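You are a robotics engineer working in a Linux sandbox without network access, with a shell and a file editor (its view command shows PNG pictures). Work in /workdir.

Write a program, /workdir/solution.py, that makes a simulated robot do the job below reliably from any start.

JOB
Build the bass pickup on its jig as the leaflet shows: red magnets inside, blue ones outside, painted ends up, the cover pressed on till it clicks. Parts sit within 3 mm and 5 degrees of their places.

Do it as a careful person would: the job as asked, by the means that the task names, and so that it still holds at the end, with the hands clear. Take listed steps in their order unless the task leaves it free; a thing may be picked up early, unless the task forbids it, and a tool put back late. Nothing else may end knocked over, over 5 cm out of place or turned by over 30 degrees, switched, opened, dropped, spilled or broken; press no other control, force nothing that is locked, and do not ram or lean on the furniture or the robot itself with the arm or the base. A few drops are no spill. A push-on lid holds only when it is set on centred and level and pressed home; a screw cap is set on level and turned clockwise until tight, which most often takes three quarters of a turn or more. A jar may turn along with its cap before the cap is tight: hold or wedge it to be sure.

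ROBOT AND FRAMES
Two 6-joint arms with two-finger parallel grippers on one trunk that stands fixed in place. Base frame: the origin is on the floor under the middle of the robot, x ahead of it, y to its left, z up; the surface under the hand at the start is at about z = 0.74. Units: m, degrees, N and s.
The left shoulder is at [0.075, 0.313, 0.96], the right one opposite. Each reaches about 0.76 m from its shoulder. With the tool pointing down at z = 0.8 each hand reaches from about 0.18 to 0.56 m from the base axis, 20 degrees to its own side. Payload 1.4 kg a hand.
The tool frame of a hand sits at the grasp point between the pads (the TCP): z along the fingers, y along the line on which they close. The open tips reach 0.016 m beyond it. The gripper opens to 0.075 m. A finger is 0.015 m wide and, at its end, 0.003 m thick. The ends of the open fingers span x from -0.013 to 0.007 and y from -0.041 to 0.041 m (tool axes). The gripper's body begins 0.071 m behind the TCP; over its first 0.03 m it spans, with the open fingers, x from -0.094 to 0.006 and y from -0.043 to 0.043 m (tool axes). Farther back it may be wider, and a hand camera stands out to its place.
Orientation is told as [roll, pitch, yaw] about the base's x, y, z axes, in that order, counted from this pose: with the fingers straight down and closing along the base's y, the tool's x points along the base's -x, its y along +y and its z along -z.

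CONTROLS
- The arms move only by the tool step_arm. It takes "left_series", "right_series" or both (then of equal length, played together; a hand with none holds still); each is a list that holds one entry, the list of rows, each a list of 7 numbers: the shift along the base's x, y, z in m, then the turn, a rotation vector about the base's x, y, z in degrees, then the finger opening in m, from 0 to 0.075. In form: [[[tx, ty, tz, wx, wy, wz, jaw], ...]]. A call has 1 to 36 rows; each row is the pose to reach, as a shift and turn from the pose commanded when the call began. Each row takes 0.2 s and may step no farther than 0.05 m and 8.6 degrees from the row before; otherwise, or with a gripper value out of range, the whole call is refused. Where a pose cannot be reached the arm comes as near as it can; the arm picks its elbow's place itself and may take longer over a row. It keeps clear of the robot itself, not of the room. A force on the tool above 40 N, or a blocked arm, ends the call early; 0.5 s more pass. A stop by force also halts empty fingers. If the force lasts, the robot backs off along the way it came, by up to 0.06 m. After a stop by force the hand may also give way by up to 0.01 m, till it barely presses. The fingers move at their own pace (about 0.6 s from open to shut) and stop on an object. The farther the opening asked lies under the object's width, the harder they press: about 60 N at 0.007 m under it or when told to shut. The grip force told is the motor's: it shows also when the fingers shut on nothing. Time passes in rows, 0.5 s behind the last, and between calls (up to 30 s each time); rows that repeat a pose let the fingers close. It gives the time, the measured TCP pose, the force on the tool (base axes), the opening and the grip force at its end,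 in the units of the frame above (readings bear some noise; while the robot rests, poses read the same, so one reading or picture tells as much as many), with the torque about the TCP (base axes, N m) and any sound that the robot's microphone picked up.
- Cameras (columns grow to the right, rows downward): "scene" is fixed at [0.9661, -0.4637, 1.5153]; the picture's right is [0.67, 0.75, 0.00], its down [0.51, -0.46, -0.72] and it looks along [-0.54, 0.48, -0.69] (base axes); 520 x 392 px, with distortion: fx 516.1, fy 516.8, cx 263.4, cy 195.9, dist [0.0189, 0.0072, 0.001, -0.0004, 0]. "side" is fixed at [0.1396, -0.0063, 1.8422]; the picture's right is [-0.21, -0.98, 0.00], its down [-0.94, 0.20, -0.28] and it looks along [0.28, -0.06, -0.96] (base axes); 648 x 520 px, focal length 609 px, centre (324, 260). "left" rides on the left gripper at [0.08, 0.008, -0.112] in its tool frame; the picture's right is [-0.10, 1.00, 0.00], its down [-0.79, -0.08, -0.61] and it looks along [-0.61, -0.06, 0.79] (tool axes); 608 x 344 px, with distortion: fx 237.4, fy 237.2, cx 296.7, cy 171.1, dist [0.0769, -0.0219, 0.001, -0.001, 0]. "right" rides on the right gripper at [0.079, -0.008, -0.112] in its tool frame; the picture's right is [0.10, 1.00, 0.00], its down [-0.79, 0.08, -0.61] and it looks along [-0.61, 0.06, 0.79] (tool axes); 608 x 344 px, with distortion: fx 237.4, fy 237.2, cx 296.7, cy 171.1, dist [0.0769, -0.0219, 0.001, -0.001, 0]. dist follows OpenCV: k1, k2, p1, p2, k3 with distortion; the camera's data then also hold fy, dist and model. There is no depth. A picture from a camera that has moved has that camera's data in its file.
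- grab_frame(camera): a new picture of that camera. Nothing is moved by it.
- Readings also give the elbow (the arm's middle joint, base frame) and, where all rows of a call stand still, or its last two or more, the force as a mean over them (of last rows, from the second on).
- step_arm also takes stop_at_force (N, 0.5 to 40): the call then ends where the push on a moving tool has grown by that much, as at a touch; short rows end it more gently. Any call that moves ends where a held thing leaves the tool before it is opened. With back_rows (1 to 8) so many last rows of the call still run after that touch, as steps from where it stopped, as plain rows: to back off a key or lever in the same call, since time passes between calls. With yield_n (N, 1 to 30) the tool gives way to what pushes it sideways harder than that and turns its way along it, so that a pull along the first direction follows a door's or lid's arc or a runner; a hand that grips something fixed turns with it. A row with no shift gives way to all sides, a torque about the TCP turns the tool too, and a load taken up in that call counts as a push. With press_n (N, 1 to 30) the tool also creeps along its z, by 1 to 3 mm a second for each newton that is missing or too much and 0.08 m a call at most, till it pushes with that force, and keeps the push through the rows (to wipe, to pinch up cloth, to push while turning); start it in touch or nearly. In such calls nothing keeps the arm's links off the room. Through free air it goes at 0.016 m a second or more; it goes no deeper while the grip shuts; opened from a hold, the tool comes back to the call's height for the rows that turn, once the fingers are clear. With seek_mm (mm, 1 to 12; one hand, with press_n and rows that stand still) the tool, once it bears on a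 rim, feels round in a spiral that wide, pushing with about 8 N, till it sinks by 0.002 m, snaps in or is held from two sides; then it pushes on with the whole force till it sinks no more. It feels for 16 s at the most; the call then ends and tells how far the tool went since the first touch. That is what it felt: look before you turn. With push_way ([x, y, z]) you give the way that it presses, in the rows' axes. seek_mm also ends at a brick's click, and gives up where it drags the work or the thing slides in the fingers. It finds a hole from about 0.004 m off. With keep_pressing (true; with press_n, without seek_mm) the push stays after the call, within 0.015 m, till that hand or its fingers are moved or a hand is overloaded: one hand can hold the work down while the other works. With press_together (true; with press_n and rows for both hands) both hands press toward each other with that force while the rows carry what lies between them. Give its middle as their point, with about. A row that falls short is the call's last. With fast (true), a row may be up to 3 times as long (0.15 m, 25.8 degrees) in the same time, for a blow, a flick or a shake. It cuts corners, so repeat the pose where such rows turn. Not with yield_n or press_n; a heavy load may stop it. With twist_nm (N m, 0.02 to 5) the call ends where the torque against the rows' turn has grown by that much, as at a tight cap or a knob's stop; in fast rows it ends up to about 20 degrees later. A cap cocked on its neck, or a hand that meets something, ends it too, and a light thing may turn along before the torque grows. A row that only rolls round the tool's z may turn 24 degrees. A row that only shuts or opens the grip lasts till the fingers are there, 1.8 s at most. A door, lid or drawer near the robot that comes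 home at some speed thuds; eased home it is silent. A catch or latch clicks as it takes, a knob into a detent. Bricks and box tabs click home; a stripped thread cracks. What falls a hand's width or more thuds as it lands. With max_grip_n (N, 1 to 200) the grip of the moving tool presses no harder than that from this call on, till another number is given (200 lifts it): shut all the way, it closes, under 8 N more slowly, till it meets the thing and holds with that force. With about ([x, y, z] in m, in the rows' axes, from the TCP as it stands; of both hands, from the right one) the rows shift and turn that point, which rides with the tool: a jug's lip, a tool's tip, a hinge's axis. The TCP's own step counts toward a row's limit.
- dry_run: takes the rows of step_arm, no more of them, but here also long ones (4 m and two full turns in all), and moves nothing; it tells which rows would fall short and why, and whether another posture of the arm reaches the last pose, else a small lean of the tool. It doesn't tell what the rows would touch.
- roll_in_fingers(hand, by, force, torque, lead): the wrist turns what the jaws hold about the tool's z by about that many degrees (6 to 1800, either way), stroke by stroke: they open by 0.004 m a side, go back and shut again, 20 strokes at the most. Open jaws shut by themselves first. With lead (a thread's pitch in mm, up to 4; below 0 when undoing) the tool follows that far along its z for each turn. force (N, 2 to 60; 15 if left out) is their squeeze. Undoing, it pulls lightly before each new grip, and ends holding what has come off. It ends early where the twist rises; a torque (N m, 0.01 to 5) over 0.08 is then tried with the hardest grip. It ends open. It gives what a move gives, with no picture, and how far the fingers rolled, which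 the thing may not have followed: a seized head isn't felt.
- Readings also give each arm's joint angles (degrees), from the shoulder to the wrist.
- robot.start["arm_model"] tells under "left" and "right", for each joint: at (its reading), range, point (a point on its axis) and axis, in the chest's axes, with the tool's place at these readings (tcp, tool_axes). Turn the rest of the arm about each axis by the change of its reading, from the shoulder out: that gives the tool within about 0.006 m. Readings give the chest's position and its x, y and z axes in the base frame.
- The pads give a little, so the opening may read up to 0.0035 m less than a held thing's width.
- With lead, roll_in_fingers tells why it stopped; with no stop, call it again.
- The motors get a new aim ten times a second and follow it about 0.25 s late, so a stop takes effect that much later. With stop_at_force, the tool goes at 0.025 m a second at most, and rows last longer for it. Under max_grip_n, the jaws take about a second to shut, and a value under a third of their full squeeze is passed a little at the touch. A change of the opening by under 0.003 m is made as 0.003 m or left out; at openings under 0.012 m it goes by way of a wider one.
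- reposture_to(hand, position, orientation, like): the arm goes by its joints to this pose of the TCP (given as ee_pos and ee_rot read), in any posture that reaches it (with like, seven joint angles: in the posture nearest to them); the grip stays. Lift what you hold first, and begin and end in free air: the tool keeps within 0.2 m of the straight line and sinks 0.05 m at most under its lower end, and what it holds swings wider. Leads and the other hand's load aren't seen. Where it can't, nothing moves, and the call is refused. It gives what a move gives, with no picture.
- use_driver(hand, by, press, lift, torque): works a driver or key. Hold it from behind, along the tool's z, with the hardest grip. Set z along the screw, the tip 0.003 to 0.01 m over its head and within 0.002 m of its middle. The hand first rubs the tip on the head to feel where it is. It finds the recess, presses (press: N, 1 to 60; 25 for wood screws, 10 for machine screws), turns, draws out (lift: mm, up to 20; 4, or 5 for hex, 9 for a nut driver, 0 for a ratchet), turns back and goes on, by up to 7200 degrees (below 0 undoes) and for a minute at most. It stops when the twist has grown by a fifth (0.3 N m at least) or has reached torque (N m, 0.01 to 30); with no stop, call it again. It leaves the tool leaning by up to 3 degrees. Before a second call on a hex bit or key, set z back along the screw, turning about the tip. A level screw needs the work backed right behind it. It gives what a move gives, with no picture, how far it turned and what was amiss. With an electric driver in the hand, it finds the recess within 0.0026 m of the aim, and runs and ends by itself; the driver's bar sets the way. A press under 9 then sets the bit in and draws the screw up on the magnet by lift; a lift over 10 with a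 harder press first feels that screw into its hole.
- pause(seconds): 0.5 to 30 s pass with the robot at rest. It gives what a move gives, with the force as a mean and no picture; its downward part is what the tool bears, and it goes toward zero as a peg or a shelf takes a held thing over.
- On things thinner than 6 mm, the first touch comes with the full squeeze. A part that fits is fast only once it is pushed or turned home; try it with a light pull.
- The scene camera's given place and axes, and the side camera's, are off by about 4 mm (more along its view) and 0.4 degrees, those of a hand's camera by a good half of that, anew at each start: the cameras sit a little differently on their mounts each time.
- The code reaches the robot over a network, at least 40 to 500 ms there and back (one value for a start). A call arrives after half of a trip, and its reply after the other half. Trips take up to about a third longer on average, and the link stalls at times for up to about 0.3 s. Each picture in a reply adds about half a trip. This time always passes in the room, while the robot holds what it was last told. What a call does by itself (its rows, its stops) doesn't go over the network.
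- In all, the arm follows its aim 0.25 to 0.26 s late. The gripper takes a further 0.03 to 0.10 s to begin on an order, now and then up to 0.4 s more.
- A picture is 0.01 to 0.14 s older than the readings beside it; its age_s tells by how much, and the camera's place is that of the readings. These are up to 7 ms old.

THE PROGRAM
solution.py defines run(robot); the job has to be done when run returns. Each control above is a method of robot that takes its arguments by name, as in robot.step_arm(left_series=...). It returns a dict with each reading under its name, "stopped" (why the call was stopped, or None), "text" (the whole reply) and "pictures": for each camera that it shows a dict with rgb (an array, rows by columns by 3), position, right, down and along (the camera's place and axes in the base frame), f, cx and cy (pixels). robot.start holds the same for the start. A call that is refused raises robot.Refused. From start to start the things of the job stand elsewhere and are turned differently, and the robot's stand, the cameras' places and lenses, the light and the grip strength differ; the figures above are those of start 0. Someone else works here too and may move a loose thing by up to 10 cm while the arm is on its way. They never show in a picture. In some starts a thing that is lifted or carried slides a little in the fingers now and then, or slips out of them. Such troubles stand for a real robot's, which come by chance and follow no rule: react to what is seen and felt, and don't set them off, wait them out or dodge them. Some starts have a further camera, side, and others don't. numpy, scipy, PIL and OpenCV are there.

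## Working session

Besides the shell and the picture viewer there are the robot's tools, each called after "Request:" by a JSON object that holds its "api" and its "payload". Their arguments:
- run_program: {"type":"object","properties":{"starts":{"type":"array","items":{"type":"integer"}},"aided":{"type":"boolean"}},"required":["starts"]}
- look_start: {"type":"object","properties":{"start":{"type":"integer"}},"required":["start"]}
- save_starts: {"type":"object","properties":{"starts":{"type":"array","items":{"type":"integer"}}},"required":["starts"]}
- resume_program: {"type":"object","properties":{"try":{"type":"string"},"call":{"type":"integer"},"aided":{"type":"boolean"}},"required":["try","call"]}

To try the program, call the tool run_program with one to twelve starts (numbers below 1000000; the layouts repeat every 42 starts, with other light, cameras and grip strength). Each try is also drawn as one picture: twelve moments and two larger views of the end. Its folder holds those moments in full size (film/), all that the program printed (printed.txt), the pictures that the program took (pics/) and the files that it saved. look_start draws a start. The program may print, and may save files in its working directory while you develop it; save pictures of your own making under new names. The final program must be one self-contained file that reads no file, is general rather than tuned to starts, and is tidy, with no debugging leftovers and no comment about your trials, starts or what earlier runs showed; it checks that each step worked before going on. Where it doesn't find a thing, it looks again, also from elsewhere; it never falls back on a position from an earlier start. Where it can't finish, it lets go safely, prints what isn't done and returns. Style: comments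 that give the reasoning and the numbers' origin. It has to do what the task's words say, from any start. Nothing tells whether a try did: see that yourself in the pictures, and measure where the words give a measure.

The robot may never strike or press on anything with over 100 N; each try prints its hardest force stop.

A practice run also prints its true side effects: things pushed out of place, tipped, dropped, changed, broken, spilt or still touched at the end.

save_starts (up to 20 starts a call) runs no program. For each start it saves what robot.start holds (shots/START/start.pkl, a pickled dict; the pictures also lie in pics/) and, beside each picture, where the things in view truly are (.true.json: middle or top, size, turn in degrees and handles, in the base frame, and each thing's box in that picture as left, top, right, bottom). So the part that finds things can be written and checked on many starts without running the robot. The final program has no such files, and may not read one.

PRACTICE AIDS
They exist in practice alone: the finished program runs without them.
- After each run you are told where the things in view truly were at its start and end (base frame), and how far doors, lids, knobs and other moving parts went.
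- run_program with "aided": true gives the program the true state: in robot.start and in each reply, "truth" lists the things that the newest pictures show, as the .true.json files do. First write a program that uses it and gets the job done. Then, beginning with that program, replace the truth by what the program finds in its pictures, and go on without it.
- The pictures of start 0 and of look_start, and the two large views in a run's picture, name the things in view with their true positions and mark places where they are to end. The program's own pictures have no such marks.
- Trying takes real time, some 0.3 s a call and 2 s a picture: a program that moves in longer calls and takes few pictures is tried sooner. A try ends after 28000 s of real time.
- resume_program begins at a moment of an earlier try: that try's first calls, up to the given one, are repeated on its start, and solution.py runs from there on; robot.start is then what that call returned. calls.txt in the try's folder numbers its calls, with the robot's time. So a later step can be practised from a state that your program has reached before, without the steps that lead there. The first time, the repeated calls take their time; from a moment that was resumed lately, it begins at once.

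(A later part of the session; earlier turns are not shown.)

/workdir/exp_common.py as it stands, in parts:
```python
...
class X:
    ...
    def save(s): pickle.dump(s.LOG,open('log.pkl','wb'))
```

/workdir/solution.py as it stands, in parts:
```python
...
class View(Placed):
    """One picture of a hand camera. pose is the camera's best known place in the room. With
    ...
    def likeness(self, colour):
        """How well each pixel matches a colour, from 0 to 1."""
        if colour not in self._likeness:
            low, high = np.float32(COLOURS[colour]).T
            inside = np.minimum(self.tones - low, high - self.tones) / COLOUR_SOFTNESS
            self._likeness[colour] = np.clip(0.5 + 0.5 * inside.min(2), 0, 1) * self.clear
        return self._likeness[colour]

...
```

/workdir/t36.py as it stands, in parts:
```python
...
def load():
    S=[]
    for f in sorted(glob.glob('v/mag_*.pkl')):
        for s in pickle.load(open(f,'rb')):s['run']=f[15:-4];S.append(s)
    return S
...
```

```bash
cd /workdir && sed -n 1730,2004p solution.py
```

```text
            if (self.line_up(arm, first, aim) and all(self.coax(arm, guide, aim) for guide in seat.guides)
                    and self.lower(arm, seat, turn, drop)):
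                self.let_go(arm)
                self.bench.put(part, seat.pose, JUST_LEFT if part.shape.kind == "plate" else MAGNET_LEFT, seat.base)
                return
            self.must(arm, arm.slide_to(lifted(arm.pose(), 16), free=False))
        raise Trouble(f"the {part.name} does not go down")

    def lower(self, arm, seat, turn, drop):
        """Takes the held part down its guides to where it is let go, with a light push if it rubs.
        Returns whether it is surely on them. A magnet that stops early only seemed to be."""
        shape = arm.load.shape
        above = seat.offset_of(arm.pose() @ arm.hold, shape)[1]
        for force in (0, 4):
            if above < min(drop + 1.5, 7.5):
                return True
            if force:
                self.must(arm, arm.push(arm.hold[:3, 3], force))
            else:
                self.must(arm, arm.slide_to(lifted(seat.pose, drop - 1.5) @ turn @ inv(arm.hold), pace=4, free=False))
            self.look(arm)
            above = seat.offset_of(arm.pose() @ arm.hold, shape)[1]
        if above < seat.entry - (5 if shape.kind == "plate" else 6.5):
            return True
        self.learn_depth(arm, above - seat.entry)
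        return False

    @staticmethod
    def learn_depth(arm, height):
        """A picture tells a held magnet's distance only to a few mm. But one that doesn't enter
        rests on the rim, some 0.3 mm down the chamfer, at whatever height it seems to be."""
        if arm.load.shape.kind == "upright" and abs(height) < 7:
            sight = (arm.hold - arm.mount)[:3, 3]
            arm.gripped = arm.hold = rigid(-0.7 * (height + 0.3) * sight / (arm.pose()[2, :3] @ sight)) @ arm.hold

    def set_down(self, arm, seats):
        """Puts the held part on the table, at the handiest of the seats. If it lies so in the
        hand that none suits, it goes down as it hangs."""
        (cost, turn, drop), seat = min(((self.way_down(arm, seat), seat) for seat in seats), key=lambda way: way[0][0])
        tool, part = lifted(seat.pose, drop) @ turn @ inv(arm.hold), arm.load
        if cost >= NEVER:
            tool, body = arm.within_reach(rigid((seat.pose - arm.pose())[:3, 3]) @ arm.pose()), arm.body()
            tool = lifted(tool, TABLE - (apply(tool, body[:, :3])[:, 2] - body[:, 3]).min())
        self.travel(arm, lifted(tool, 22))
        self.look(arm)
        self.must(arm, arm.slide_to(lifted(tool, -2), pace=5, free=False))
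        self.must(arm, arm.push(FINGERTIP, 1.0))
        pose = arm.pose() @ arm.hold
        if tilt_of(pose) > 20 * DEG:        # it falls over, and has to be looked for
            self.let_go(arm)
            self.survey()
        else:
            self.let_go(arm)
            self.bench.put(part, flat(*pose[:2, 3], TABLE, yaw_of(pose)), SIGHTED_LEVEL, self.bench.jig)
            self.inspect(part)

    def let_go(self, arm):
        """Opens just clear of what is between the fingers, rises, and then opens wide."""
        arm.load = None
        self.must(arm, arm.grip(max(arm.opening, arm.gap + PLAY_TO_LEAVE[1] + 1)))
        self.must(arm, arm.slide_to(drawn_back(arm.pose(), 30)))
        self.must(arm, arm.grip(75))

    def gauge(self, arm, seat, turn):
        """Looks, and returns the held part's twist from where it meets a seat's guides, the turns
        of shoulder and wrist that take it there, and what each of the wrist's turns does to it."""
        self.look(arm)
        pose, count = arm.pose() @ arm.hold, 4 if arm.load.shape.kind == "plate" else 3
        moving, steered = [1, 3, 4, 5][:count], [0, 1, 2, 5][:count]
        off = to_twist(inv(lifted(seat.pose, seat.entry) @ turn) @ pose)
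        rates, change, wanted = arm.rates(pose, arm.true()), np.zeros(6), -off
        wanted[2] = min(wanted[2] - 0.5, 0)
        change[moving] = np.linalg.solve(rates[np.ix_(steered, moving)], wanted[steered])
        return off, change, rates * change * WRIST

    def line_up(self, arm, seat, turn):
        """Brings the held part from over its guides down to them. Moves of the whole arm scatter
        by more than the lead-ins catch. So the wrist alone lines the part up, allowing for the arc
        on which the shoulder alone then lowers it. Returns False if the part hangs aslant."""
        reach = arm.load.shape.size[0] / 2 - 6
        self.must(arm, arm.slide_to(lifted(seat.pose, seat.entry + 5.5) @ turn @ inv(arm.hold)))
        for step in range(10):
            off, change, shares = self.gauge(arm, seat, turn)
            x, y, *_, yaw = shares.sum(1)
            if norm(off[3:5]) > 4 * DEG or reach * abs(off[4]) > 2:
                return False
            if np.hypot(x, abs(y) + reach * abs(yaw)) < 0.5 + 0.08 * step or off[2] - reach * abs(off[4]) < 0.3:
                break
            self.must(arm, arm.trim(change * (np.maximum(norm(shares[:2], axis=0), reach * abs(shares[5])) > 0.3)))
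        self.must(arm, arm.dip(change[1] + 0.6 * DEG))
        return True

    def coax(self, arm, seat, turn):
        """Returns whether the held part gets onto the guides. While it stays on top of them it is
        pushed lightly and rubbed round and round, ever wider."""
        reach = arm.load.shape.size[0] / 2 - 6
        for wiggle in (2, 4, 5.5, 7, 0):
            off, change, _ = self.gauge(arm, seat, turn)
            beside, high_end = norm(off[:2]), off[2] + reach * abs(off[4])
            # An error along the line of sight shows both beside and below.
            if beside < 5 and high_end < -2.5 - max(beside - 1.5, 0):
                return True
            if not wiggle or off[2] < 1 and beside > 4 or abs(off[4]) > 5 * DEG:
                break
            self.must(arm, arm.push(arm.hold[:3, 3], 3, change * WRIST, wiggle))
        if not wiggle:
            self.learn_depth(arm, off[2])
        return False

    # -- pressing on a part

    def touch(self, part):
        """Sets a hand's fingertips on a part: to either side of the row of magnets or, on the
        cover, beyond its ends. Returns the arm and the corner of the fingertips that touches."""
        (_, width, height), corners, ways = part.shape.size, lower_corner(LEANS), []
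        for arm, (yaw, gap) in product(self.arms, [(0, max(width - 13, 0))] + [(90 * DEG, 75)] * (part.shape is COVER)):
            leant = [tool_pose(height * UP, yaw, lean) @ rigid(-tip) for lean, tip in zip(LEANS, corners)]
            tools = symmetries(part.shape)[:, None] @ leant
            costs = effort(self.bench, arm, lifted(part.pose @ tools, 1), [gap], part)
            costs = costs + (LEANS / (15 * DEG)) ** 2 + yaw + self.chance(1)
            turn, lean = np.unravel_index(costs.argmin(), costs.shape)
            ways.append((costs.min(), arm, gap, tools[turn, lean], corners[lean]))
        cost, arm, gap, tool, corner = min(ways, key=lambda way: way[0])
        if cost >= NEVER:
            raise Trouble(f"no hand can press on the {part.name}")
        arm.opening = gap
        self.travel(arm, lifted(part.pose @ tool, 40))
        self.look(arm, part)
        self.descend(arm, part, tool, 16, (-3, 0.6), 4, 2)
        return arm, corner

    def release(self, arm, part):
        arm.settle_command()
        arm.ease()
        self.let_go(arm)
        self.bench.belief.loosen(part, JUST_LEFT)

    def press(self, part):
        """Presses on a part that is on its guides: lightly, or on the cover in steps of rising
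        force till it clicks. The last step is just under the 40 N at which the robot stops."""
        arm, corner = self.touch(part)
        for force in (4, 10, 15, 20, 24, 28, 32, 35, 38) if part.shape is COVER else (4, 8):
            if self.snapped or not arm.push(corner, force, wiggle=2 * (force < 9)):
                break
        self.release(arm, part)

    def drag(self, part):
        """Draws a part that no hand can grip some way into the open, under the fingertips."""
        (length, width, _), ways = part.shape.size, ring(16)
        outline = apply(part.pose, rectangle(length - 4, width - 4, 0, 8)[0] + 3 * UP)
        moved = outline + np.multiply.outer(np.linspace(0.2, 1, 5) * DRAG, ways)[:, :, None]
        spare = self.bench.clearance(np.concatenate([moved, 0 * moved[..., :1]], -1), part, table=0)
        # A step counts only if those before it are free too. Toward the robot is the more open.
        gains = np.cumprod(spare > 0, 0) * (np.minimum(spare, 15) + 5 - 4 * ways[:, 0])
        way = ways[(gains.sum(0) + 3 * self.chance(len(ways))).argmax()]
        arm, corner = self.touch(part)
        start = arm.pose()
        for distance in np.arange(0, DRAG + 36, 10):        # the soft joints leave it some 25 mm behind
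            ahead = arm.joints(rigid(distance * way) @ start)[0]
            if not arm.push(corner, 4, ahead - arm.q) or (arm.pose() - start)[:3, 3] @ way > DRAG - 5:
                break
        self.release(arm, part)

    @property
    def snapped(self):
        return any(arm.snapped for arm in self.arms)

    # -- the whole job

    def open_seats(self):
        """The empty seats of the first step that isn't done."""
        for seats in self.steps.values():
            if any(seat not in self.seated for seat in seats):
                return [seat for seat in seats if seat not in self.seated]
        return []

    def advance(self, seats):
        """Does the next thing toward filling one of the seats."""
        bench = self.bench
        parts = [part for part in bench.plates + bench.magnets if part.pose is not None
                 and part not in self.seated.values() and any(seat.colour == part.shape.colour for seat in seats)]
        if not parts:
            raise Trouble(f"the {seats[0].colour} part is not found")
        arrived = [part for part in parts if bench.jig.covers(part.pose[:3, 3])]
        if any(self.settle(part, seats) for part in arrived):
            return
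        route = plan(bench, self.arms, arrived or parts, seats, self.chance)
        if route.cost >= NEVER:
            if route.part.shape.kind != "upright":
                self.drag(route.part)
            raise Trouble(f"no hand could grip the {route.part.name} where it lay")
        if not self.take(route):
            return
        if route.seat.entry:
            self.deliver(route.arm, route.seat)
        else:
            self.set_down(route.arm, [route.seat])

    def chance(self, shape):
        """Random numbers that grow with each setback, so that what failed isn't simply repeated."""
        return self.random.random(shape) * 2 * min(self.setbacks, 5)

    def settle(self, part, seats):
        """Checks a part that is on the jig, and presses it home if it is on its guides but not
        down. Returns whether it then sits in one of the seats."""
        for pressed in (False, True):
            self.inspect(part)
            seat = min((seat for seat in seats if seat.colour == part.shape.colour),
                       key=lambda seat: norm((seat.pose - part.pose)[:2, 3]))
            beside, above, turned = seat.offset_of(part.pose, part.shape)
            if beside > 2 or above > seat.entry - 3 or turned > 8 * DEG or part.shape.tipping is not None:
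                return False
            if self.snapped if part.shape is COVER else above < (1.8 if part.shape.kind == "plate" else 2.5):
                self.seat(part, seat)
                return True
            if not pressed:
                self.press(part)
        if part.shape is COVER:
            raise Trouble("the cover does not click")
        return False

    def seat(self, part, seat):
        """Notes that a part sits in its seat, which then tells its pose best. Only the top plate
        has so much play that it is measured again, as the cover has to pass it."""
        self.bench.put(part, seat.pose, SEATED_LOOSELY if part.shape is TOP_PLATE else SEATED, seat.base)
        self.seated[seat], self.setbacks = part, 0
        if part.shape is TOP_PLATE:
            self.inspect(part)

    def free_hands(self):
        """After a setback: a part that is still held is set down on the table."""
        for arm in self.arms:
            if arm not in self.parked and (arm.load or arm.opening < 75):
                arm.settle_command()
                if arm.load and arm.grip(0) and arm.gap > arm.load_width - 5:
                    self.must(arm, arm.slide_to(lifted(arm.pose(), 35)))
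                    self.set_down(arm, table_seats(self.bench, arm.load))
                else:
                    self.let_go(arm)

    def build(self):
        """Works through the steps. After a setback it frees the hands and looks everything over anew."""
        sure = False
        for _ in range(ROUNDS):
            if not self.open_seats() or self.setbacks >= SETBACKS:
                return
            try:
                if not sure:
                    self.free_hands()
                    self.survey()
                    sure = True
                self.advance(self.open_seats())
            except (Trouble, np.linalg.LinAlgError) as trouble:
                print("Setback:", trouble)
                self.setbacks, sure = self.setbacks + 1, False

    def finish(self):
        """Leaves the hands empty and clear of the work, and tells how far the job has got."""
        for action in [self.free_hands] + [lambda arm=arm: self.park(arm) for arm in self.arms]:
            for _ in range(3):
                try:
                    action()
                    break
                except Trouble as trouble:
                    print("While clearing away:", trouble)
        undone = [name for name, seats in self.steps.items() if any(seat not in self.seated for seat in seats)]
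        print("Not done: " + ", ".join(undone) if undone else "The pickup is built and its cover has clicked.")


def run(robot):
    builder = Builder(robot)
    try:
        builder.build()
    finally:
        builder.finish()
```

```bash
cd /workdir && cat > t72.py <<'E'
import sys, json, numpy as np, cv2
from PIL import Image
import solution as S
def pic(run,n):
    d=json.load(open(f'runs/{run}/pics/{n}.json')); d['rgb']=np.array(Image.open(f'runs/{run}/pics/{n}.png').convert('RGB')); return d
run='044_start242'
v0=S.View(pic(run,'003_left')); print(v0.wood)
rows=[]
for n in ['006_left','023_left','050_left','076_left','101_left']:
    p=pic(run,n); v=S.View(p,None,v0.wood)
    for y in range(15,160,16):
        x=285+ (y-15)//10
        print(n,(x,y),p['rgb'][y,x],np.round(v.tones[y,x],2),round(float(v.likeness('brass')[y,x]),2))
    rows.append(np.hstack([p['rgb'][:200,200:400],np.dstack([v.likeness('brass')[:200,200:400]*255]*3).astype('uint8')]))
Image.fromarray(np.vstack([np.hstack(rows[1:3]),np.hstack(rows[3:5])])).save('v/m.png')
E
python t72.py; cat runs/044_start242/pics/023_left.json | head -c 700
```

```text
[ 0.22291803 -0.37085152  5.233861  ]
006_left (285, 15) [169 122  73] [ 0.09 -0.12  0.01 -0.38] 0.0
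006_left (286, 31) [170 123  73] [ 0.1  -0.12  0.02 -0.38] 0.0
006_left (288, 47) [167 120  73] [ 0.1  -0.11  0.03 -0.4 ] 0.0
006_left (289, 63) [193 146  96] [ 0.05 -0.04  0.02 -0.21] 0.0
006_left (291, 79) [216 172 120] [ 0.    0.02  0.02 -0.05] 0.0
006_left (293, 95) [218 175 124] [-0.01  0.03  0.02 -0.03] 0.0
006_left (294, 111) [142 104  67] [ 0.08 -0.04  0.05 -0.54] 0.0
006_left (296, 127) [219 215 202] [-0.21  0.31 -0.01  0.15] 0.0
006_left (297, 143) [59 62 63] [-0.27  0.39 -0.01 -1.07] 0.0
006_left (299, 159) [181 148 111] [-0.03  0.09  0.03 -0.22] 0.0
023_left (285, 15) [175 124  42] [ 0.11 -0.66 -0.32 -0.35] 1.0
023_left (286, 31) [178 129  45] [ 0.1  -0.62 -0.3  -0.32] 1.0
023_left (288, 47) [181 129  45] [ 0.11 -0.64 -0.31 -0.31] 1.0
023_left (289, 63) [255 247 145] [-0.18 -0.15 -0.28  0.32] 0.3
023_left (291, 79) [255 255 214] [-0.22  0.2  -0.1   0.36] 0.0
023_left (293, 95) [254 254 213] [-0.22  0.2  -0.09  0.36] 0.0
023_left (294, 111) [255 255 214] [-0.22  0.2  -0.09  0.36] 0.0
023_left (296, 127) [254 255 202] [-0.23  0.14 -0.13  0.36] 0.0
023_left (297, 143) [240 203 127] [-0.07 -0.1  -0.14  0.1 ] 1.0
023_left (299, 159) [167 162 147] [-0.2   0.26 -0.03 -0.03] 0.0
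050_left (285, 15) [183 133  47] [ 0.09 -0.61 -0.31 -0.27] 1.0
050_left (286, 31) [184 133  45] [ 0.1  -0.65 -0.33 -0.27] 1.0
050_left (288, 47) [169 114  37] [ 0.17 -0.73 -0.31 -0.43] 1.0
050_left (289, 63) [255 248 148] [-0.2  -0.13 -0.28  0.34] 0.05
050_left (291, 79) [255 255 211] [-0.22  0.18 -0.1   0.37] 0.0
050_left (293, 95) [255 255 214] [-0.22  0.19 -0.1   0.37] 0.0
050_left (294, 111) [255 255 211] [-0.22  0.19 -0.1   0.37] 0.0
050_left (296, 127) [255 255 200] [-0.22  0.13 -0.14  0.37] 0.0
050_left (297, 143) [255 229 153] [-0.11 -0.04 -0.14  0.21] 1.0
050_left (299, 159) [144 149 152] [-0.25  0.37 -0.01 -0.15] 0.0
076_left (285, 15) [153 111  43] [ 0.1  -0.57 -0.27 -0.49] 1.0
076_left (286, 31) [199 148  53] [ 0.06 -0.62 -0.34 -0.16] 1.0
076_left (288, 47) [255 244 156] [-0.15 -0.09 -0.21  0.29] 0.78
076_left (289, 63) [255 255 213] [-0.22  0.19 -0.1   0.37] 0.0
076_left (291, 79) [254 253 212] [-0.22  0.19 -0.1   0.37] 0.0
076_left (293, 95) [255 255 213] [-0.22  0.19 -0.1   0.37] 0.0
076_left (294, 111) [254 254 202] [-0.22  0.15 -0.13  0.37] 0.0
076_left (296, 127) [255 255 178] [-0.22  0.02 -0.21  0.37] 0.0
076_left (297, 143) [255 244 165] [-0.15 -0.04 -0.18  0.26] 0.81
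076_left (299, 159) [126 135 140] [-0.29  0.4  -0.03 -0.24] 0.0
101_left (285, 15) [96 61 34] [ 0.21 -0.18  0.09 -1.01] 0.0
101_left (286, 31) [17  2  0] [ 0.65 -0.7   0.19 -2.64] 0.0
101_left (288, 47) [176 125  42] [ 0.11 -0.66 -0.32 -0.32] 1.0
101_left (289, 63) [207 134  35] [ 0.2  -0.87 -0.37 -0.25] 0.24
101_left (291, 79) [255 255 189] [-0.22  0.07 -0.18  0.37] 0.0
101_left (293, 95) [253 255 209] [-0.23  0.17 -0.11  0.37] 0.0
101_left (294, 111) [255 254 216] [-0.22  0.21 -0.09  0.37] 0.0
101_left (296, 127) [255 255 211] [-0.22  0.19 -0.1   0.37] 0.0
101_left (297, 143) [255 255 191] [-0.22  0.09 -0.17  0.37] 0.0
101_left (299, 159) [255 255 188] [-0.21  0.07 -0.16  0.33] 0.0
{"position": [0.246, 0.1961, 0.8889], "right": [-0.0434, 0.9988, 0.0245], "down": [0.4653, -0.0015, 0.8851], "along": [0.884, 0.0498, -0.4647], "f": 237.4, "cx": 296.7, "cy": 171.1, "fy": 237.2, "dist": [0.0769, -0.0219, 0.001, -0.001, 0], "model": "radial", "age_s": 0.098}
```

View /workdir/v/m.png

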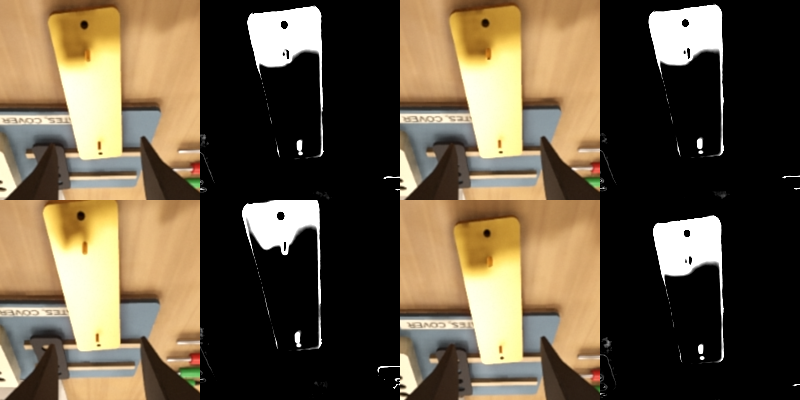

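```bash
cd /workdir && cat nt.sh; grep -l "not where" runs/04[123]_*/printed.txt runs/039*/printed.txt | while read f; do echo "$f: $(grep -c . $f): $(grep Setback $f | tr '\n' ';')"; done; cat devwrap.py; cat t71.py; cat replay.py
```

```text
#!/bin/bash
# nt.sh run [from to] [all]: the notes of a run, briefly
f=runs/$1/notes.txt; a=${2:-0}; b=${3:-9999}
awk -v a=$a -v b=$b '/^\[/{n=substr($1,2)+0} n>=a&&n<=b' $f | if [ -z "$4" ]; then grep -v -E "thread |descend|^  |^\[[0-9]+\] (gap|hold|deliver|down|threaded|survey)"; else cat; fi | sed -E 's/np.float64//g; s/  +/ /g' | cut -c1-150
runs/041_start206/printed.txt: 3: Setback: the blue magnet is not where it was;
runs/041_start208/printed.txt: 3: Setback: the blue magnet is not where it was;
runs/043_start225/printed.txt: 3: Setback: the baseplate is not where it was;
runs/043_start227/printed.txt: 4: Setback: the baseplate slipped out of the fingers;Setback: the blue magnet is not where it was;
runs/039_start173/printed.txt: 3: Setback: the blue magnet is not where it was;


# ================================================================ development wrapper
import pickle as _pickle, time as _time, traceback as _tb, os as _os
np.set_printoptions(precision=2, suppress=True, linewidth=170, floatmode="fixed")
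_STATE = {"calls": 0, "log": [], "shots": 0}
DRAW = True


def note(*items):
    if items[0] == "slabs" and max([f[1] for f in items[2]], default=0) == 0:
        return
    out = []
    for i in items:
        if isinstance(i, np.ndarray) and i.shape == (6,) and not (items[-1] is i and items[0] == "thread"):
            i = i / [1, 1, 1, DEG, DEG, DEG]
        out.append(f"{i:.2f}" if isinstance(i, float) else str(i))
    print(f"[{_STATE['calls']}]", *out, flush=True, file=_STATE.get("out"))


def describe(r):
    T = r.tool
    return (f"{r.arm.name} c{r.cost:.1f} lean{np.arcsin(-r.grasp[0, 2] * np.sign(r.grasp[1, 1])) / DEG:.0f} x{point(r.grasp, FINGERTIP)[0]:.0f} "
            f"z{point(r.grasp, FINGERTIP)[2]:.1f} yaw{np.arctan2(-T[0, 1], T[1, 1]) / DEG:.0f}" + ("" if r.seat.entry else f" ->rest {r.seat.pose[:2, 3].round()}"))


def _pack(reply):
    reply = dict(reply)
    reply["pictures"] = {c: dict(p, rgb=cv2.imencode(".png", p["rgb"])[1]) for c, p in (reply.get("pictures") or {}).items()}
    return reply


class _Logged:
    def __init__(self, robot):
        self.robot, self.start, self.Refused = robot, robot.start, robot.Refused
        _STATE["log"].append(("start", {}, _pack(robot.start)))

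    def __getattr__(self, name):
        def call(**kw):
            reply = getattr(self.robot, name)(**kw)
            _STATE["calls"] += 1
            _STATE["log"].append((name, kw, _pack(reply)))
            if reply.get("stopped") or any(w in reply["text"] for w in ("click", "thud", "crack", "sound", "heard", "out of reach")):
                note("!!", reply.get("stopped"), "|", [l[:200] for l in reply["text"].split("\n") if not l.startswith(("left_", "right_", "chest", "t:", "stopped")) and "joints allow" not in l])
            return reply
        return call


_fit, _polish = View.fit, View.polish


def _logged_fit(self, shape, expected, covariance, blockers=()):
    fit = _fit(self, shape, expected, covariance, blockers)
    fit.swell = getattr(self, "swell", 0)
    self.__dict__.setdefault("fits", []).append((shape, fit, blockers))
    return fit


View.fit = _logged_fit


def note_swell(view, shape, swell):
    view.swell = swell


def note_fit(view, shape, fit):
    view.__dict__.setdefault("fits", []).append((shape, fit, ()))


_look = Arm.look


def _draw(view):
    k = 2
    im = cv2.resize(np.ascontiguousarray(np.clip(view.image, 0, 255).astype(np.uint8)[..., ::-1]), None, fx=k, fy=k, interpolation=cv2.INTER_CUBIC)
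    row = 0
    for shape, fit, blockers in getattr(view, "fits", [])[-12:]:
        if fit.seen > 0:
            c = (0, 255, 0) if fit.good else (0, 0, 255)
            for p in view.outline(shape, fit.pose, blockers)[1]:
                cv2.circle(im, tuple(np.round(((p + .5) * k - .5) * 16).astype(int)), 14, c, -1, cv2.LINE_AA, 4)
            row += 1
            cv2.putText(im, f"{shape.colour} e{fit.edges:.2f} c{fit.colour:.2f} s{fit.seen:.2f} z{fit.surprise:.0f}", (4, 18 * row), 0, 0.55, c, 1, cv2.LINE_AA)
    _os.makedirs("fits", exist_ok=True)
    cv2.imwrite(f"fits/{view.call:03d}.jpg", im, [cv2.IMWRITE_JPEG_QUALITY, 88])


def _logged_look(self):
    if DRAW and _STATE.get("view") is not None:
        _draw(_STATE["view"])
    view = _look(self)
    view.call, _STATE["view"] = _STATE["calls"], view
    return view


Arm.look = _logged_look
_run = run


def run(robot):
    t0 = _time.process_time()
    _out = open("notes.txt", "w") if not _STATE.get("replay") else None
    _STATE["out"] = _out
    try:
        _run(_Logged(robot))
    except Exception:
        print(_tb.format_exc()[-400:])
    finally:
        if DRAW and _STATE.get("view") is not None:
            _draw(_STATE["view"])
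        if not _STATE.get("replay"):
            _pickle.dump(_STATE["log"], open("log.pkl", "wb"))
        print(f"cpu {_time.process_time() - t0:.0f} s, calls {_STATE['calls']}, t {_STATE['log'][-1][2].get('t')}")


def _keep_surveys(g, folder):
    """saves what each round of a survey starts from"""
    find, survey, st = g["Bench"].find_slabs, g["Builder"].survey, {}
    def things(b): return [b.jig] + b.boards + b.plates + b.magnets
    def _survey(self):
        st["first"] = None
        survey(self)
    def _find(self, views):
        if st["first"] is None:
            st["first"] = [(t.pose, t.former, t.shape.kind) for t in things(self)]
        find(self, views)
        _os.makedirs(folder, exist_ok=True)
        _pickle.dump(dict(views=[dict(call=v.call, pose=v.pose, clear=np.packbits(v.clear > 0), wood=v.wood) for v in views], things=st["first"],
                          leaflet=self.leaflet and (self.leaflet.pose, self.leaflet.shape.size)), open(f"{folder}/{g['_STATE']['calls']:04d}.pkl", "wb"))
    g["Bench"].find_slabs, g["Builder"].survey = _find, _survey


if __name__ != "sol":
    _keep_surveys(globals(), "surveys")
"""t71.py run...: does the present src send the same commands as the run did?"""
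import sys,numpy as np
from replay import replay
for run in sys.argv[1:]:
    sent=[]
    def hook(g):
        oc=g['Arm'].call
        def call(self,control,**kw):sent.append((control,kw));return oc(self,control,**kw)
        g['Arm'].call=call
    g=replay(run,True,hook=hook);worst=0;first=None
    for k,((c,kw),(c0,kw0,_)) in enumerate(zip(sent,g['L'][1:])):
        for key in kw:
            if key.endswith('series'):
                a,b=np.array(kw[key]),np.array(kw0.get(key,0));d=np.abs(a-b).max() if a.shape==b.shape else 99
                worst=max(worst,d);first=first or (k+1 if d>1e-4 else None)
    print(run,len(sent),len(g['L'])-1,worst,first)
"""replay(run): runs the run's own solution.py (or the present src) against its log, keeping all views"""
import sys,glob,pickle,os,cv2
def replay(run,current=False,upto=10**9,quiet=True,hook=None,keep=()):
    d=sorted(glob.glob(f'/workdir/runs/{run}*'))[0];L=pickle.load(open(d+'/log.pkl','rb'));g={'__name__':'sol'}
    src=''.join(open(f).read() for f in sorted(glob.glob('/workdir/src/[0-9]*.py'))+['/workdir/devwrap.py']) if current else open(d+'/solution.py').read()
    exec(compile(src,'sol','exec'),g);g['DRAW']=False;g['_STATE']['replay']=True
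    if quiet:g['print']=lambda *a,**k:None
    def unpack(r):
        r=dict(r);r['pictures']={c:dict(p,rgb=cv2.imdecode(p['rgb'],1)) for c,p in r['pictures'].items()};return r
    class End(BaseException):pass
    class R:
        start=unpack(L[0][2]);k=0;Refused=type('Refused',(Exception,),{})
        def __getattr__(s,n):
            def call(**kw):
                R.k+=1
                if R.k>=len(L) or R.k>upto or L[R.k][0]!=n:raise End()
                return unpack(L[R.k][2])
            return call
    V={};ol=g['Arm'].look
    def look(self):
        v=ol(self);v.arm=self
        if R.k in keep:V[R.k]=v
        return v
    g['Arm'].look=look
    oi=g['Builder'].__init__
    def init(self,r):g['builder']=self;oi(self,r)
    g['Builder'].__init__=init
    if hook:hook(g)
    try:g['run'](R())
    except End:pass
    g['V']=V;g['L']=L;g['k']=R.k
    return g
```

```bash
cd /workdir && for r in 043_start225 043_start227; do echo == $r; grep -n -B6 -A1 "not where" runs/$r/notes.txt | cut -c1-220; done
```

```text
== 043_start225
8-  cover [477.30 188.20 749.70] 179 0 
9-  blue magnet [ 374.40 -110.10  740.00] 0 0 
10-  red magnet [481.90 -70.30 740.00] 0 0 
11-  red magnet [ 373.00 -251.50  740.00] 0 0 
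12-  blue magnet [ 434.20 -235.00  745.00] 0 0
13-[15] route baseplate left c3.0 lean-0 x-10 z1.3 yaw-91
14:[19] TROUBLE the baseplate is not where it was
15-[36] survey 
== 043_start227
100-[200] thread [-0.52  2.26  5.39  0.99 -0.92  0.50] [0.00 0.74 0.00 0.00 0.07 0.00]
101-[202] thread [ 0.29 -0.12 -2.20  0.12 -0.99  0.46] [ 0.00  0.01  0.00 -0.04 -0.08  0.00]
102-[204] thread [  1.45  -0.11 -11.21  -0.32  -1.40   0.11] [ 0.00  0.05  0.00 -0.10 -0.41  0.00]
103-[204] threaded
104-[209] left red magnet 0.30 -1.32 0.84
105-[209] route blue magnet right c0.0 lean4 x-0 z12.5 yaw1
106:[213] TROUBLE the blue magnet is not where it was
107-[230] survey 
```

```bash
cd /workdir && python - <<'E'
from PIL import Image
fs=['043_start225/fits/019','043_start227/fits/213']
import subprocess,re
for r in ['041_start206','041_start208','039_start173']:
    for l in open(f'runs/{r}/notes.txt'):
        if 'not where' in l: fs.append(f"{r}/fits/{int(re.match(r'.(\d+)',l)[1]):03d}")
print(fs)
im=Image.new('RGB',(1520,430*3))
for i,f in enumerate(fs): im.paste(Image.open(f'runs/{f}.jpg').resize((760,430)),(760*(i%2),430*(i//2)))
im.save('v/m.png')
E
for r in 043_start225 043_start227 041_start206 041_start208 039_start173; do echo == $r; grep -E "^  (baseplate|blue)|TROUBLE" runs/$r/notes.txt | cut -c1-100; done
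```

```text
['043_start225/fits/019', '043_start227/fits/213', '041_start206/fits/128', '041_start208/fits/260', '039_start173/fits/217']
== 043_start225
  baseplate [387.60 309.20 747.00] -91 18 
  blue magnet [ 374.40 -110.10  740.00] 0 0 
  blue magnet [ 434.20 -235.00  745.00] 0 0
[19] TROUBLE the baseplate is not where it was
  baseplate [331.80 313.60 740.10] -90 1 
  blue magnet [ 372.70 -111.60  740.00] 0 0 
  blue magnet [ 431.80 -237.00  745.00] 0 0
== 043_start227
  baseplate [376.90 212.60 751.50] -172 8 
  blue magnet [ 500.20 -168.90  740.00] 0 0 
  blue magnet [ 387.20 -230.20  740.00] 0 0
[29] TROUBLE the baseplate slipped out of the fingers
  baseplate [373.00 215.50 751.40] -171 7 
  blue magnet [ 498.80 -165.90  740.00] 0 0 
  blue magnet [ 386.80 -228.20  740.00] 0 0
[213] TROUBLE the blue magnet is not where it was
  baseplate [464.20 -42.80 755.90] -89 0 
  blue magnet [462.90 -13.50 760.60] -89 1 
  blue magnet [ 298.60 -195.10  740.00] 0 0
== 041_start206
  baseplate [404.20 221.20 752.20] -143 8 
  blue magnet [ 368.50 -277.90  740.00] 0 0 
  blue magnet [ 441.90 -375.70  739.90] 40 0
[128] TROUBLE the blue magnet is not where it was
  baseplate [463.00 -52.90 756.20] -90 0 
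  blue magnet [ 349.20 -193.80  740.00] 0 0 
  blue magnet [ 443.00 -372.20  740.00] 41 0
  baseplate [462.70 -52.30 755.90] -90 0 
  blue magnet [462.20 -23.00 760.60] -90 1 
  blue magnet [323.40 -31.90 740.00] 0 0
== 041_start208
  baseplate [451.80 322.80 755.70] -25 7 
  blue magnet [ 430.30 -222.20  740.00] 0 0 
  blue magnet [522.10 -60.30 740.00] 0 0
[260] TROUBLE the blue magnet is not where it was
  baseplate [519.50  60.30 755.90] -89 0 
  blue magnet [520.30  30.90 760.60] -88 0 
  blue magnet [435.40  19.10 740.00] 0 0
== 039_start173
  baseplate [515.30 179.70 753.20] -13 11 
  blue magnet [ 471.10 -408.60  740.00] 0 0 
  blue magnet [ 375.00 -358.10  740.00] -1 0
  baseplate [466.20 -94.00 756.10] -90 0 
  blue magnet [465.70 -64.10 761.30] -89 0 
  blue magnet [324.40 -53.40 740.00] 0 0
[217] TROUBLE the blue magnet is not where it was
  baseplate [466.00 -94.00 756.10] -89 0 
  blue magnet [465.60 -64.10 761.30] -89 0 
  blue magnet [403.40 -16.50 740.00] 0 0
```

View /workdir/v/m.png

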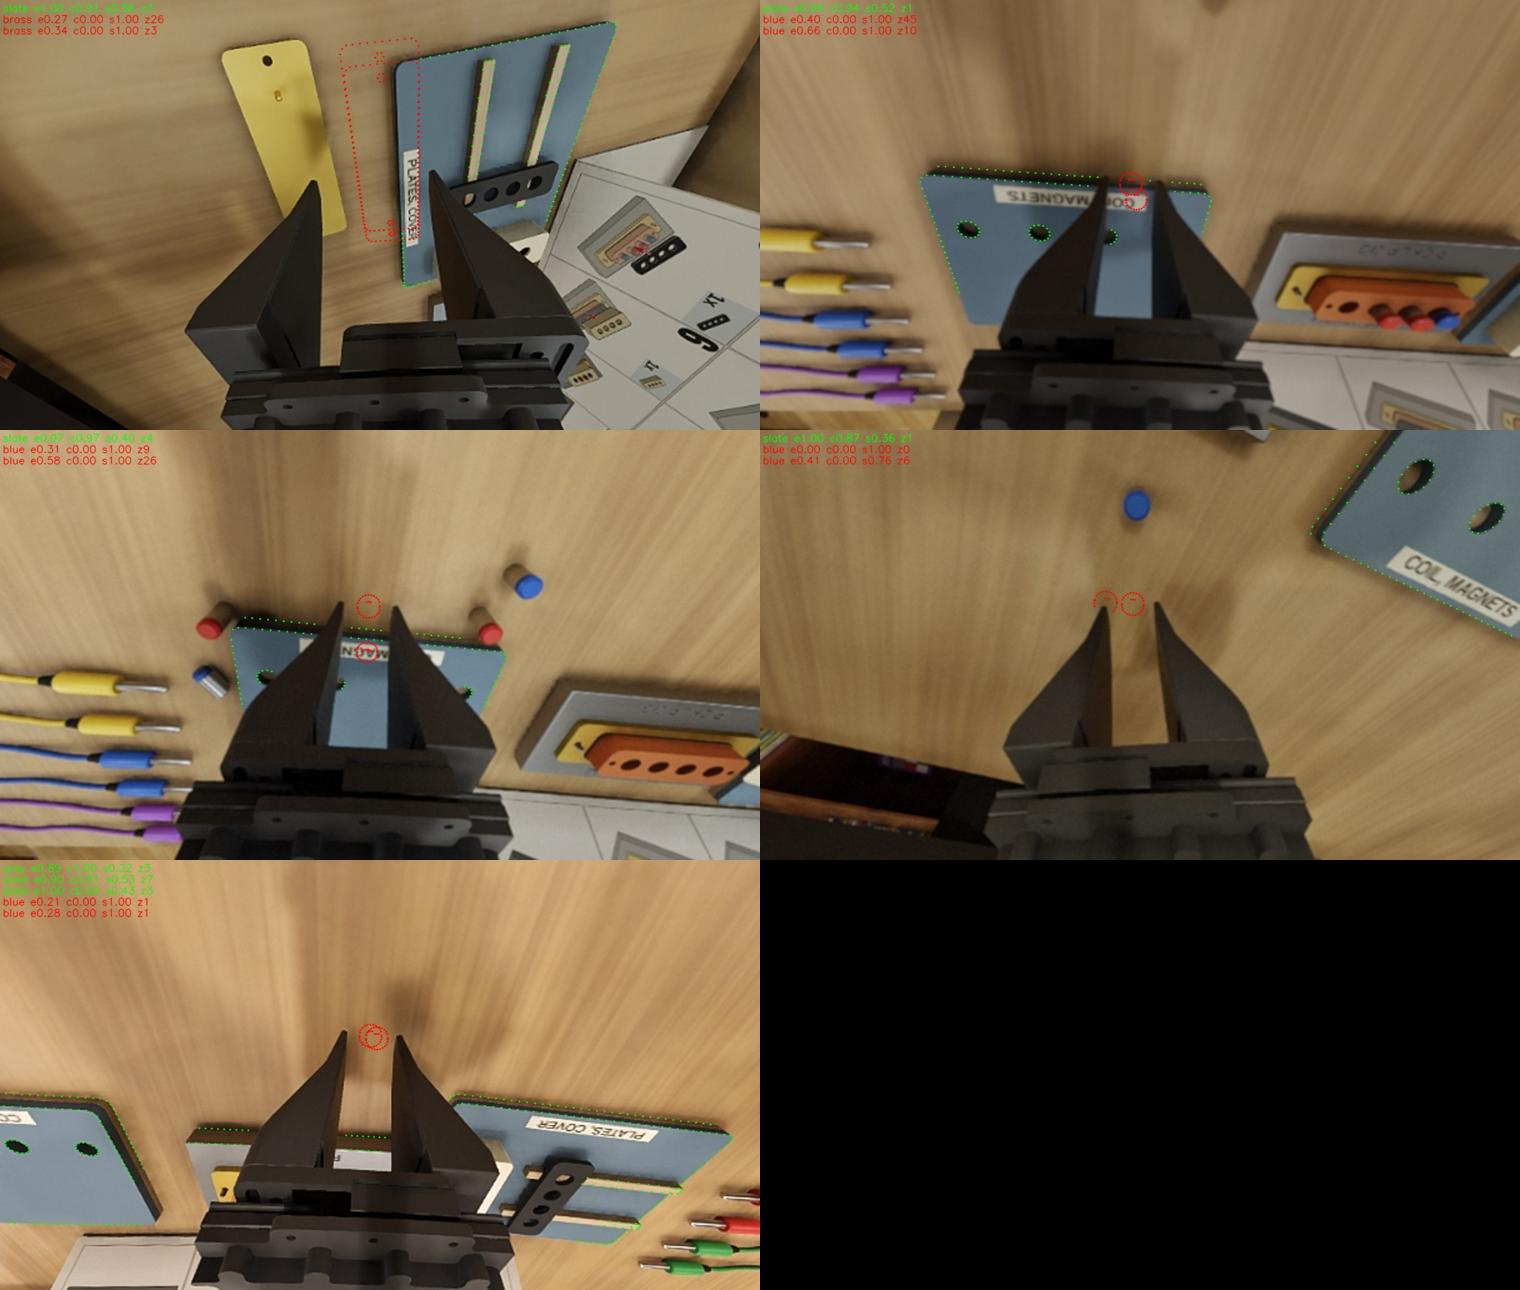

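```bash
cd /workdir && cat > t73.py <<'E'
import glob,cv2,numpy as np,pickle
out=[]
for d in sorted(glob.glob('runs/04[1-4]_*')+glob.glob('runs/039_*')):
    best=[]
    for f in sorted(glob.glob(d+'/pics/*_left.png')+glob.glob(d+'/pics/*_right.png')):
        im=cv2.imread(f); r=im[...,2]>=250; g=im[...,1]>=245
        best.append((int((r&(im[...,0]<225)).sum()),int((r&g&(im[...,0]<225)).sum()),int((r&g&(im[...,0]>=225)).sum()),f))
    a=np.array([b[:3] for b in best])
    print(d,len(best),a.max(0),[best[k][3].split('/')[-1][:-4] for k in a.argmax(0)],flush=True); out+=best
pickle.dump(out,open('clip.pkl','wb'))
E
timeout 550 python t73.py
```

```text
runs/039_start113 160 [3225  465    7] ['249_right', '249_right', '273_left']
runs/039_start122 184 [813 125 165] ['006_left', '254_left', '254_left']
runs/039_start131 135 [7647 1740  521] ['110_right', '234_right', '234_right']
runs/039_start155 126 [1101   20  168] ['176_right', '091_right', '091_right']
runs/039_start164 186 [3831  794  416] ['000_right', '000_right', '239_right']
runs/039_start173 138 [9393 1805 2042] ['137_right', '256_right', '115_right']
runs/039_start179 164 [1133  389  595] ['070_right', '411_left', '302_left']
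runs/039_start95 154 [ 1  0 12] ['034_left', '000_left', '031_left']
runs/041_start200 122 [2690  355   47] ['207_right', '207_right', '246_left']
runs/041_start201 107 [1734   44    4] ['213_right', '213_right', '152_right']
runs/041_start202 139 [3678 1429 1851] ['195_right', '195_right', '305_right']
runs/041_start203 120 [1840   98   51] ['219_right', '046_left', '118_right']
runs/041_start204 140 [3379    0   35] ['026_left', '000_left', '080_left']
runs/041_start205 115 [2306  222   20] ['227_right', '111_right', '077_right']
runs/041_start206 164 [999 194 149] ['218_right', '218_right', '218_right']
runs/041_start207 225 [4372  480 2092] ['387_right', '025_left', '532_left']
runs/041_start208 152 [381  28  28] ['255_left', '234_right', '183_right']
runs/041_start209 102 [3070   25   26] ['023_left', '023_left', '026_left']
runs/041_start210 131 [1504   18  151] ['118_right', '367_right', '192_right']
runs/041_start211 113 [3853  500   77] ['056_left', '255_left', '259_left']
runs/042_start212 133 [4501 2542 1008] ['026_left', '026_left', '026_left']
runs/042_start213 156 [881 186   9] ['290_right', '290_right', '290_right']
runs/042_start214 123 [5260 2923  435] ['274_left', '274_left', '274_left']
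runs/042_start215 127 [66  0 32] ['279_right', '000_left', '226_right']
runs/042_start216 118 [3934 1281   14] ['199_right', '199_right', '199_right']
runs/042_start217 125 [3498  636    9] ['204_right', '204_right', '255_left']
runs/042_start218 116 [0 0 0] ['000_left', '000_left', '000_left']
runs/042_start219 110 [248  10  16] ['308_right', '308_right', '045_left']
runs/042_start220 115 [2805  759   30] ['008_left', '008_left', '065_right']
runs/042_start221 142 [1717  992  466] ['381_right', '381_right', '107_right']
runs/042_start222 129 [3265    3    1] ['222_right', '063_right', '000_left']
runs/042_start223 120 [1798  302  117] ['218_right', '218_right', '229_right']
runs/043_start224 129 [712   0  13] ['157_right', '000_left', '009_left']
runs/043_start225 119 [1856  341   60] ['205_right', '166_right', '166_right']
runs/043_start226 118 [6379 1868  352] ['124_right', '119_right', '175_right']
runs/043_start227 141 [709 136 569] ['051_left', '051_left', '342_left']
runs/043_start228 115 [4136 1685  968] ['164_right', '309_right', '149_right']
runs/043_start229 149 [2395  105   55] ['009_left', '009_left', '335_left']
runs/043_start230 144 [13922  8143  4221] ['044_left', '044_left', '138_left']
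runs/043_start231 110 [20  4  1] ['305_right', '000_right', '221_left']
runs/043_start232 161 [5943 1685 1966] ['131_left', '453_left', '286_left']
runs/043_start233 113 [1404  984  213] ['103_left', '025_left', '025_left']
runs/043_start234 112 [1482 1460 1138] ['025_left', '025_left', '239_left']
runs/043_start235 120 [1231  173   24] ['147_right', '025_left', '204_right']
runs/044_start236 114 [3366 2728 3930] ['008_left', '008_left', '027_left']
runs/044_start237 111 [6 0 0] ['181_left', '000_left', '000_left']
runs/044_start238 125 [6024 2213  224] ['162_left', '009_left', '007_left']
runs/044_start239 171 [ 520   71 2313] ['006_left', '006_left', '208_left']
runs/044_start240 131 [2316  110  131] ['228_right', '003_left', '003_left']
runs/044_start241 153 [373  25  88] ['024_left', '125_right', '000_right']
runs/044_start242 131 [16238  5906  3373] ['062_left', '076_left', '308_left']
runs/044_start243 130 [2192  151  235] ['239_right', '026_left', '026_left']
runs/044_start244 133 [2319  352  842] ['162_right', '008_left', '262_left']
runs/044_start245 151 [2130  576   71] ['305_right', '305_right', '305_right']
runs/044_start246 130 [16920  9921 23598] ['338_left', '032_left', '338_left']
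runs/044_start247 128 [444   4  37] ['130_right', '061_left', '077_right']
```

```bash
cd /workdir && cat > t74.py <<'E'
from PIL import Image
fs=['043_start230/pics/044_left','043_start230/pics/138_left','044_start236/pics/027_left','044_start246/pics/032_left','044_start246/pics/338_left','044_start242/pics/308_left','042_start214/pics/274_left','043_start226/pics/119_right','042_start212/pics/026_left','041_start202/pics/195_right']
im=Image.new('RGB',(608*2,344*5))
for i,f in enumerate(fs): im.paste(Image.open(f'runs/{f}.png'),(608*(i%2),344*(i//2)))
im.save('v/m.png')
E
python t74.py
```

```text
(no output)
```

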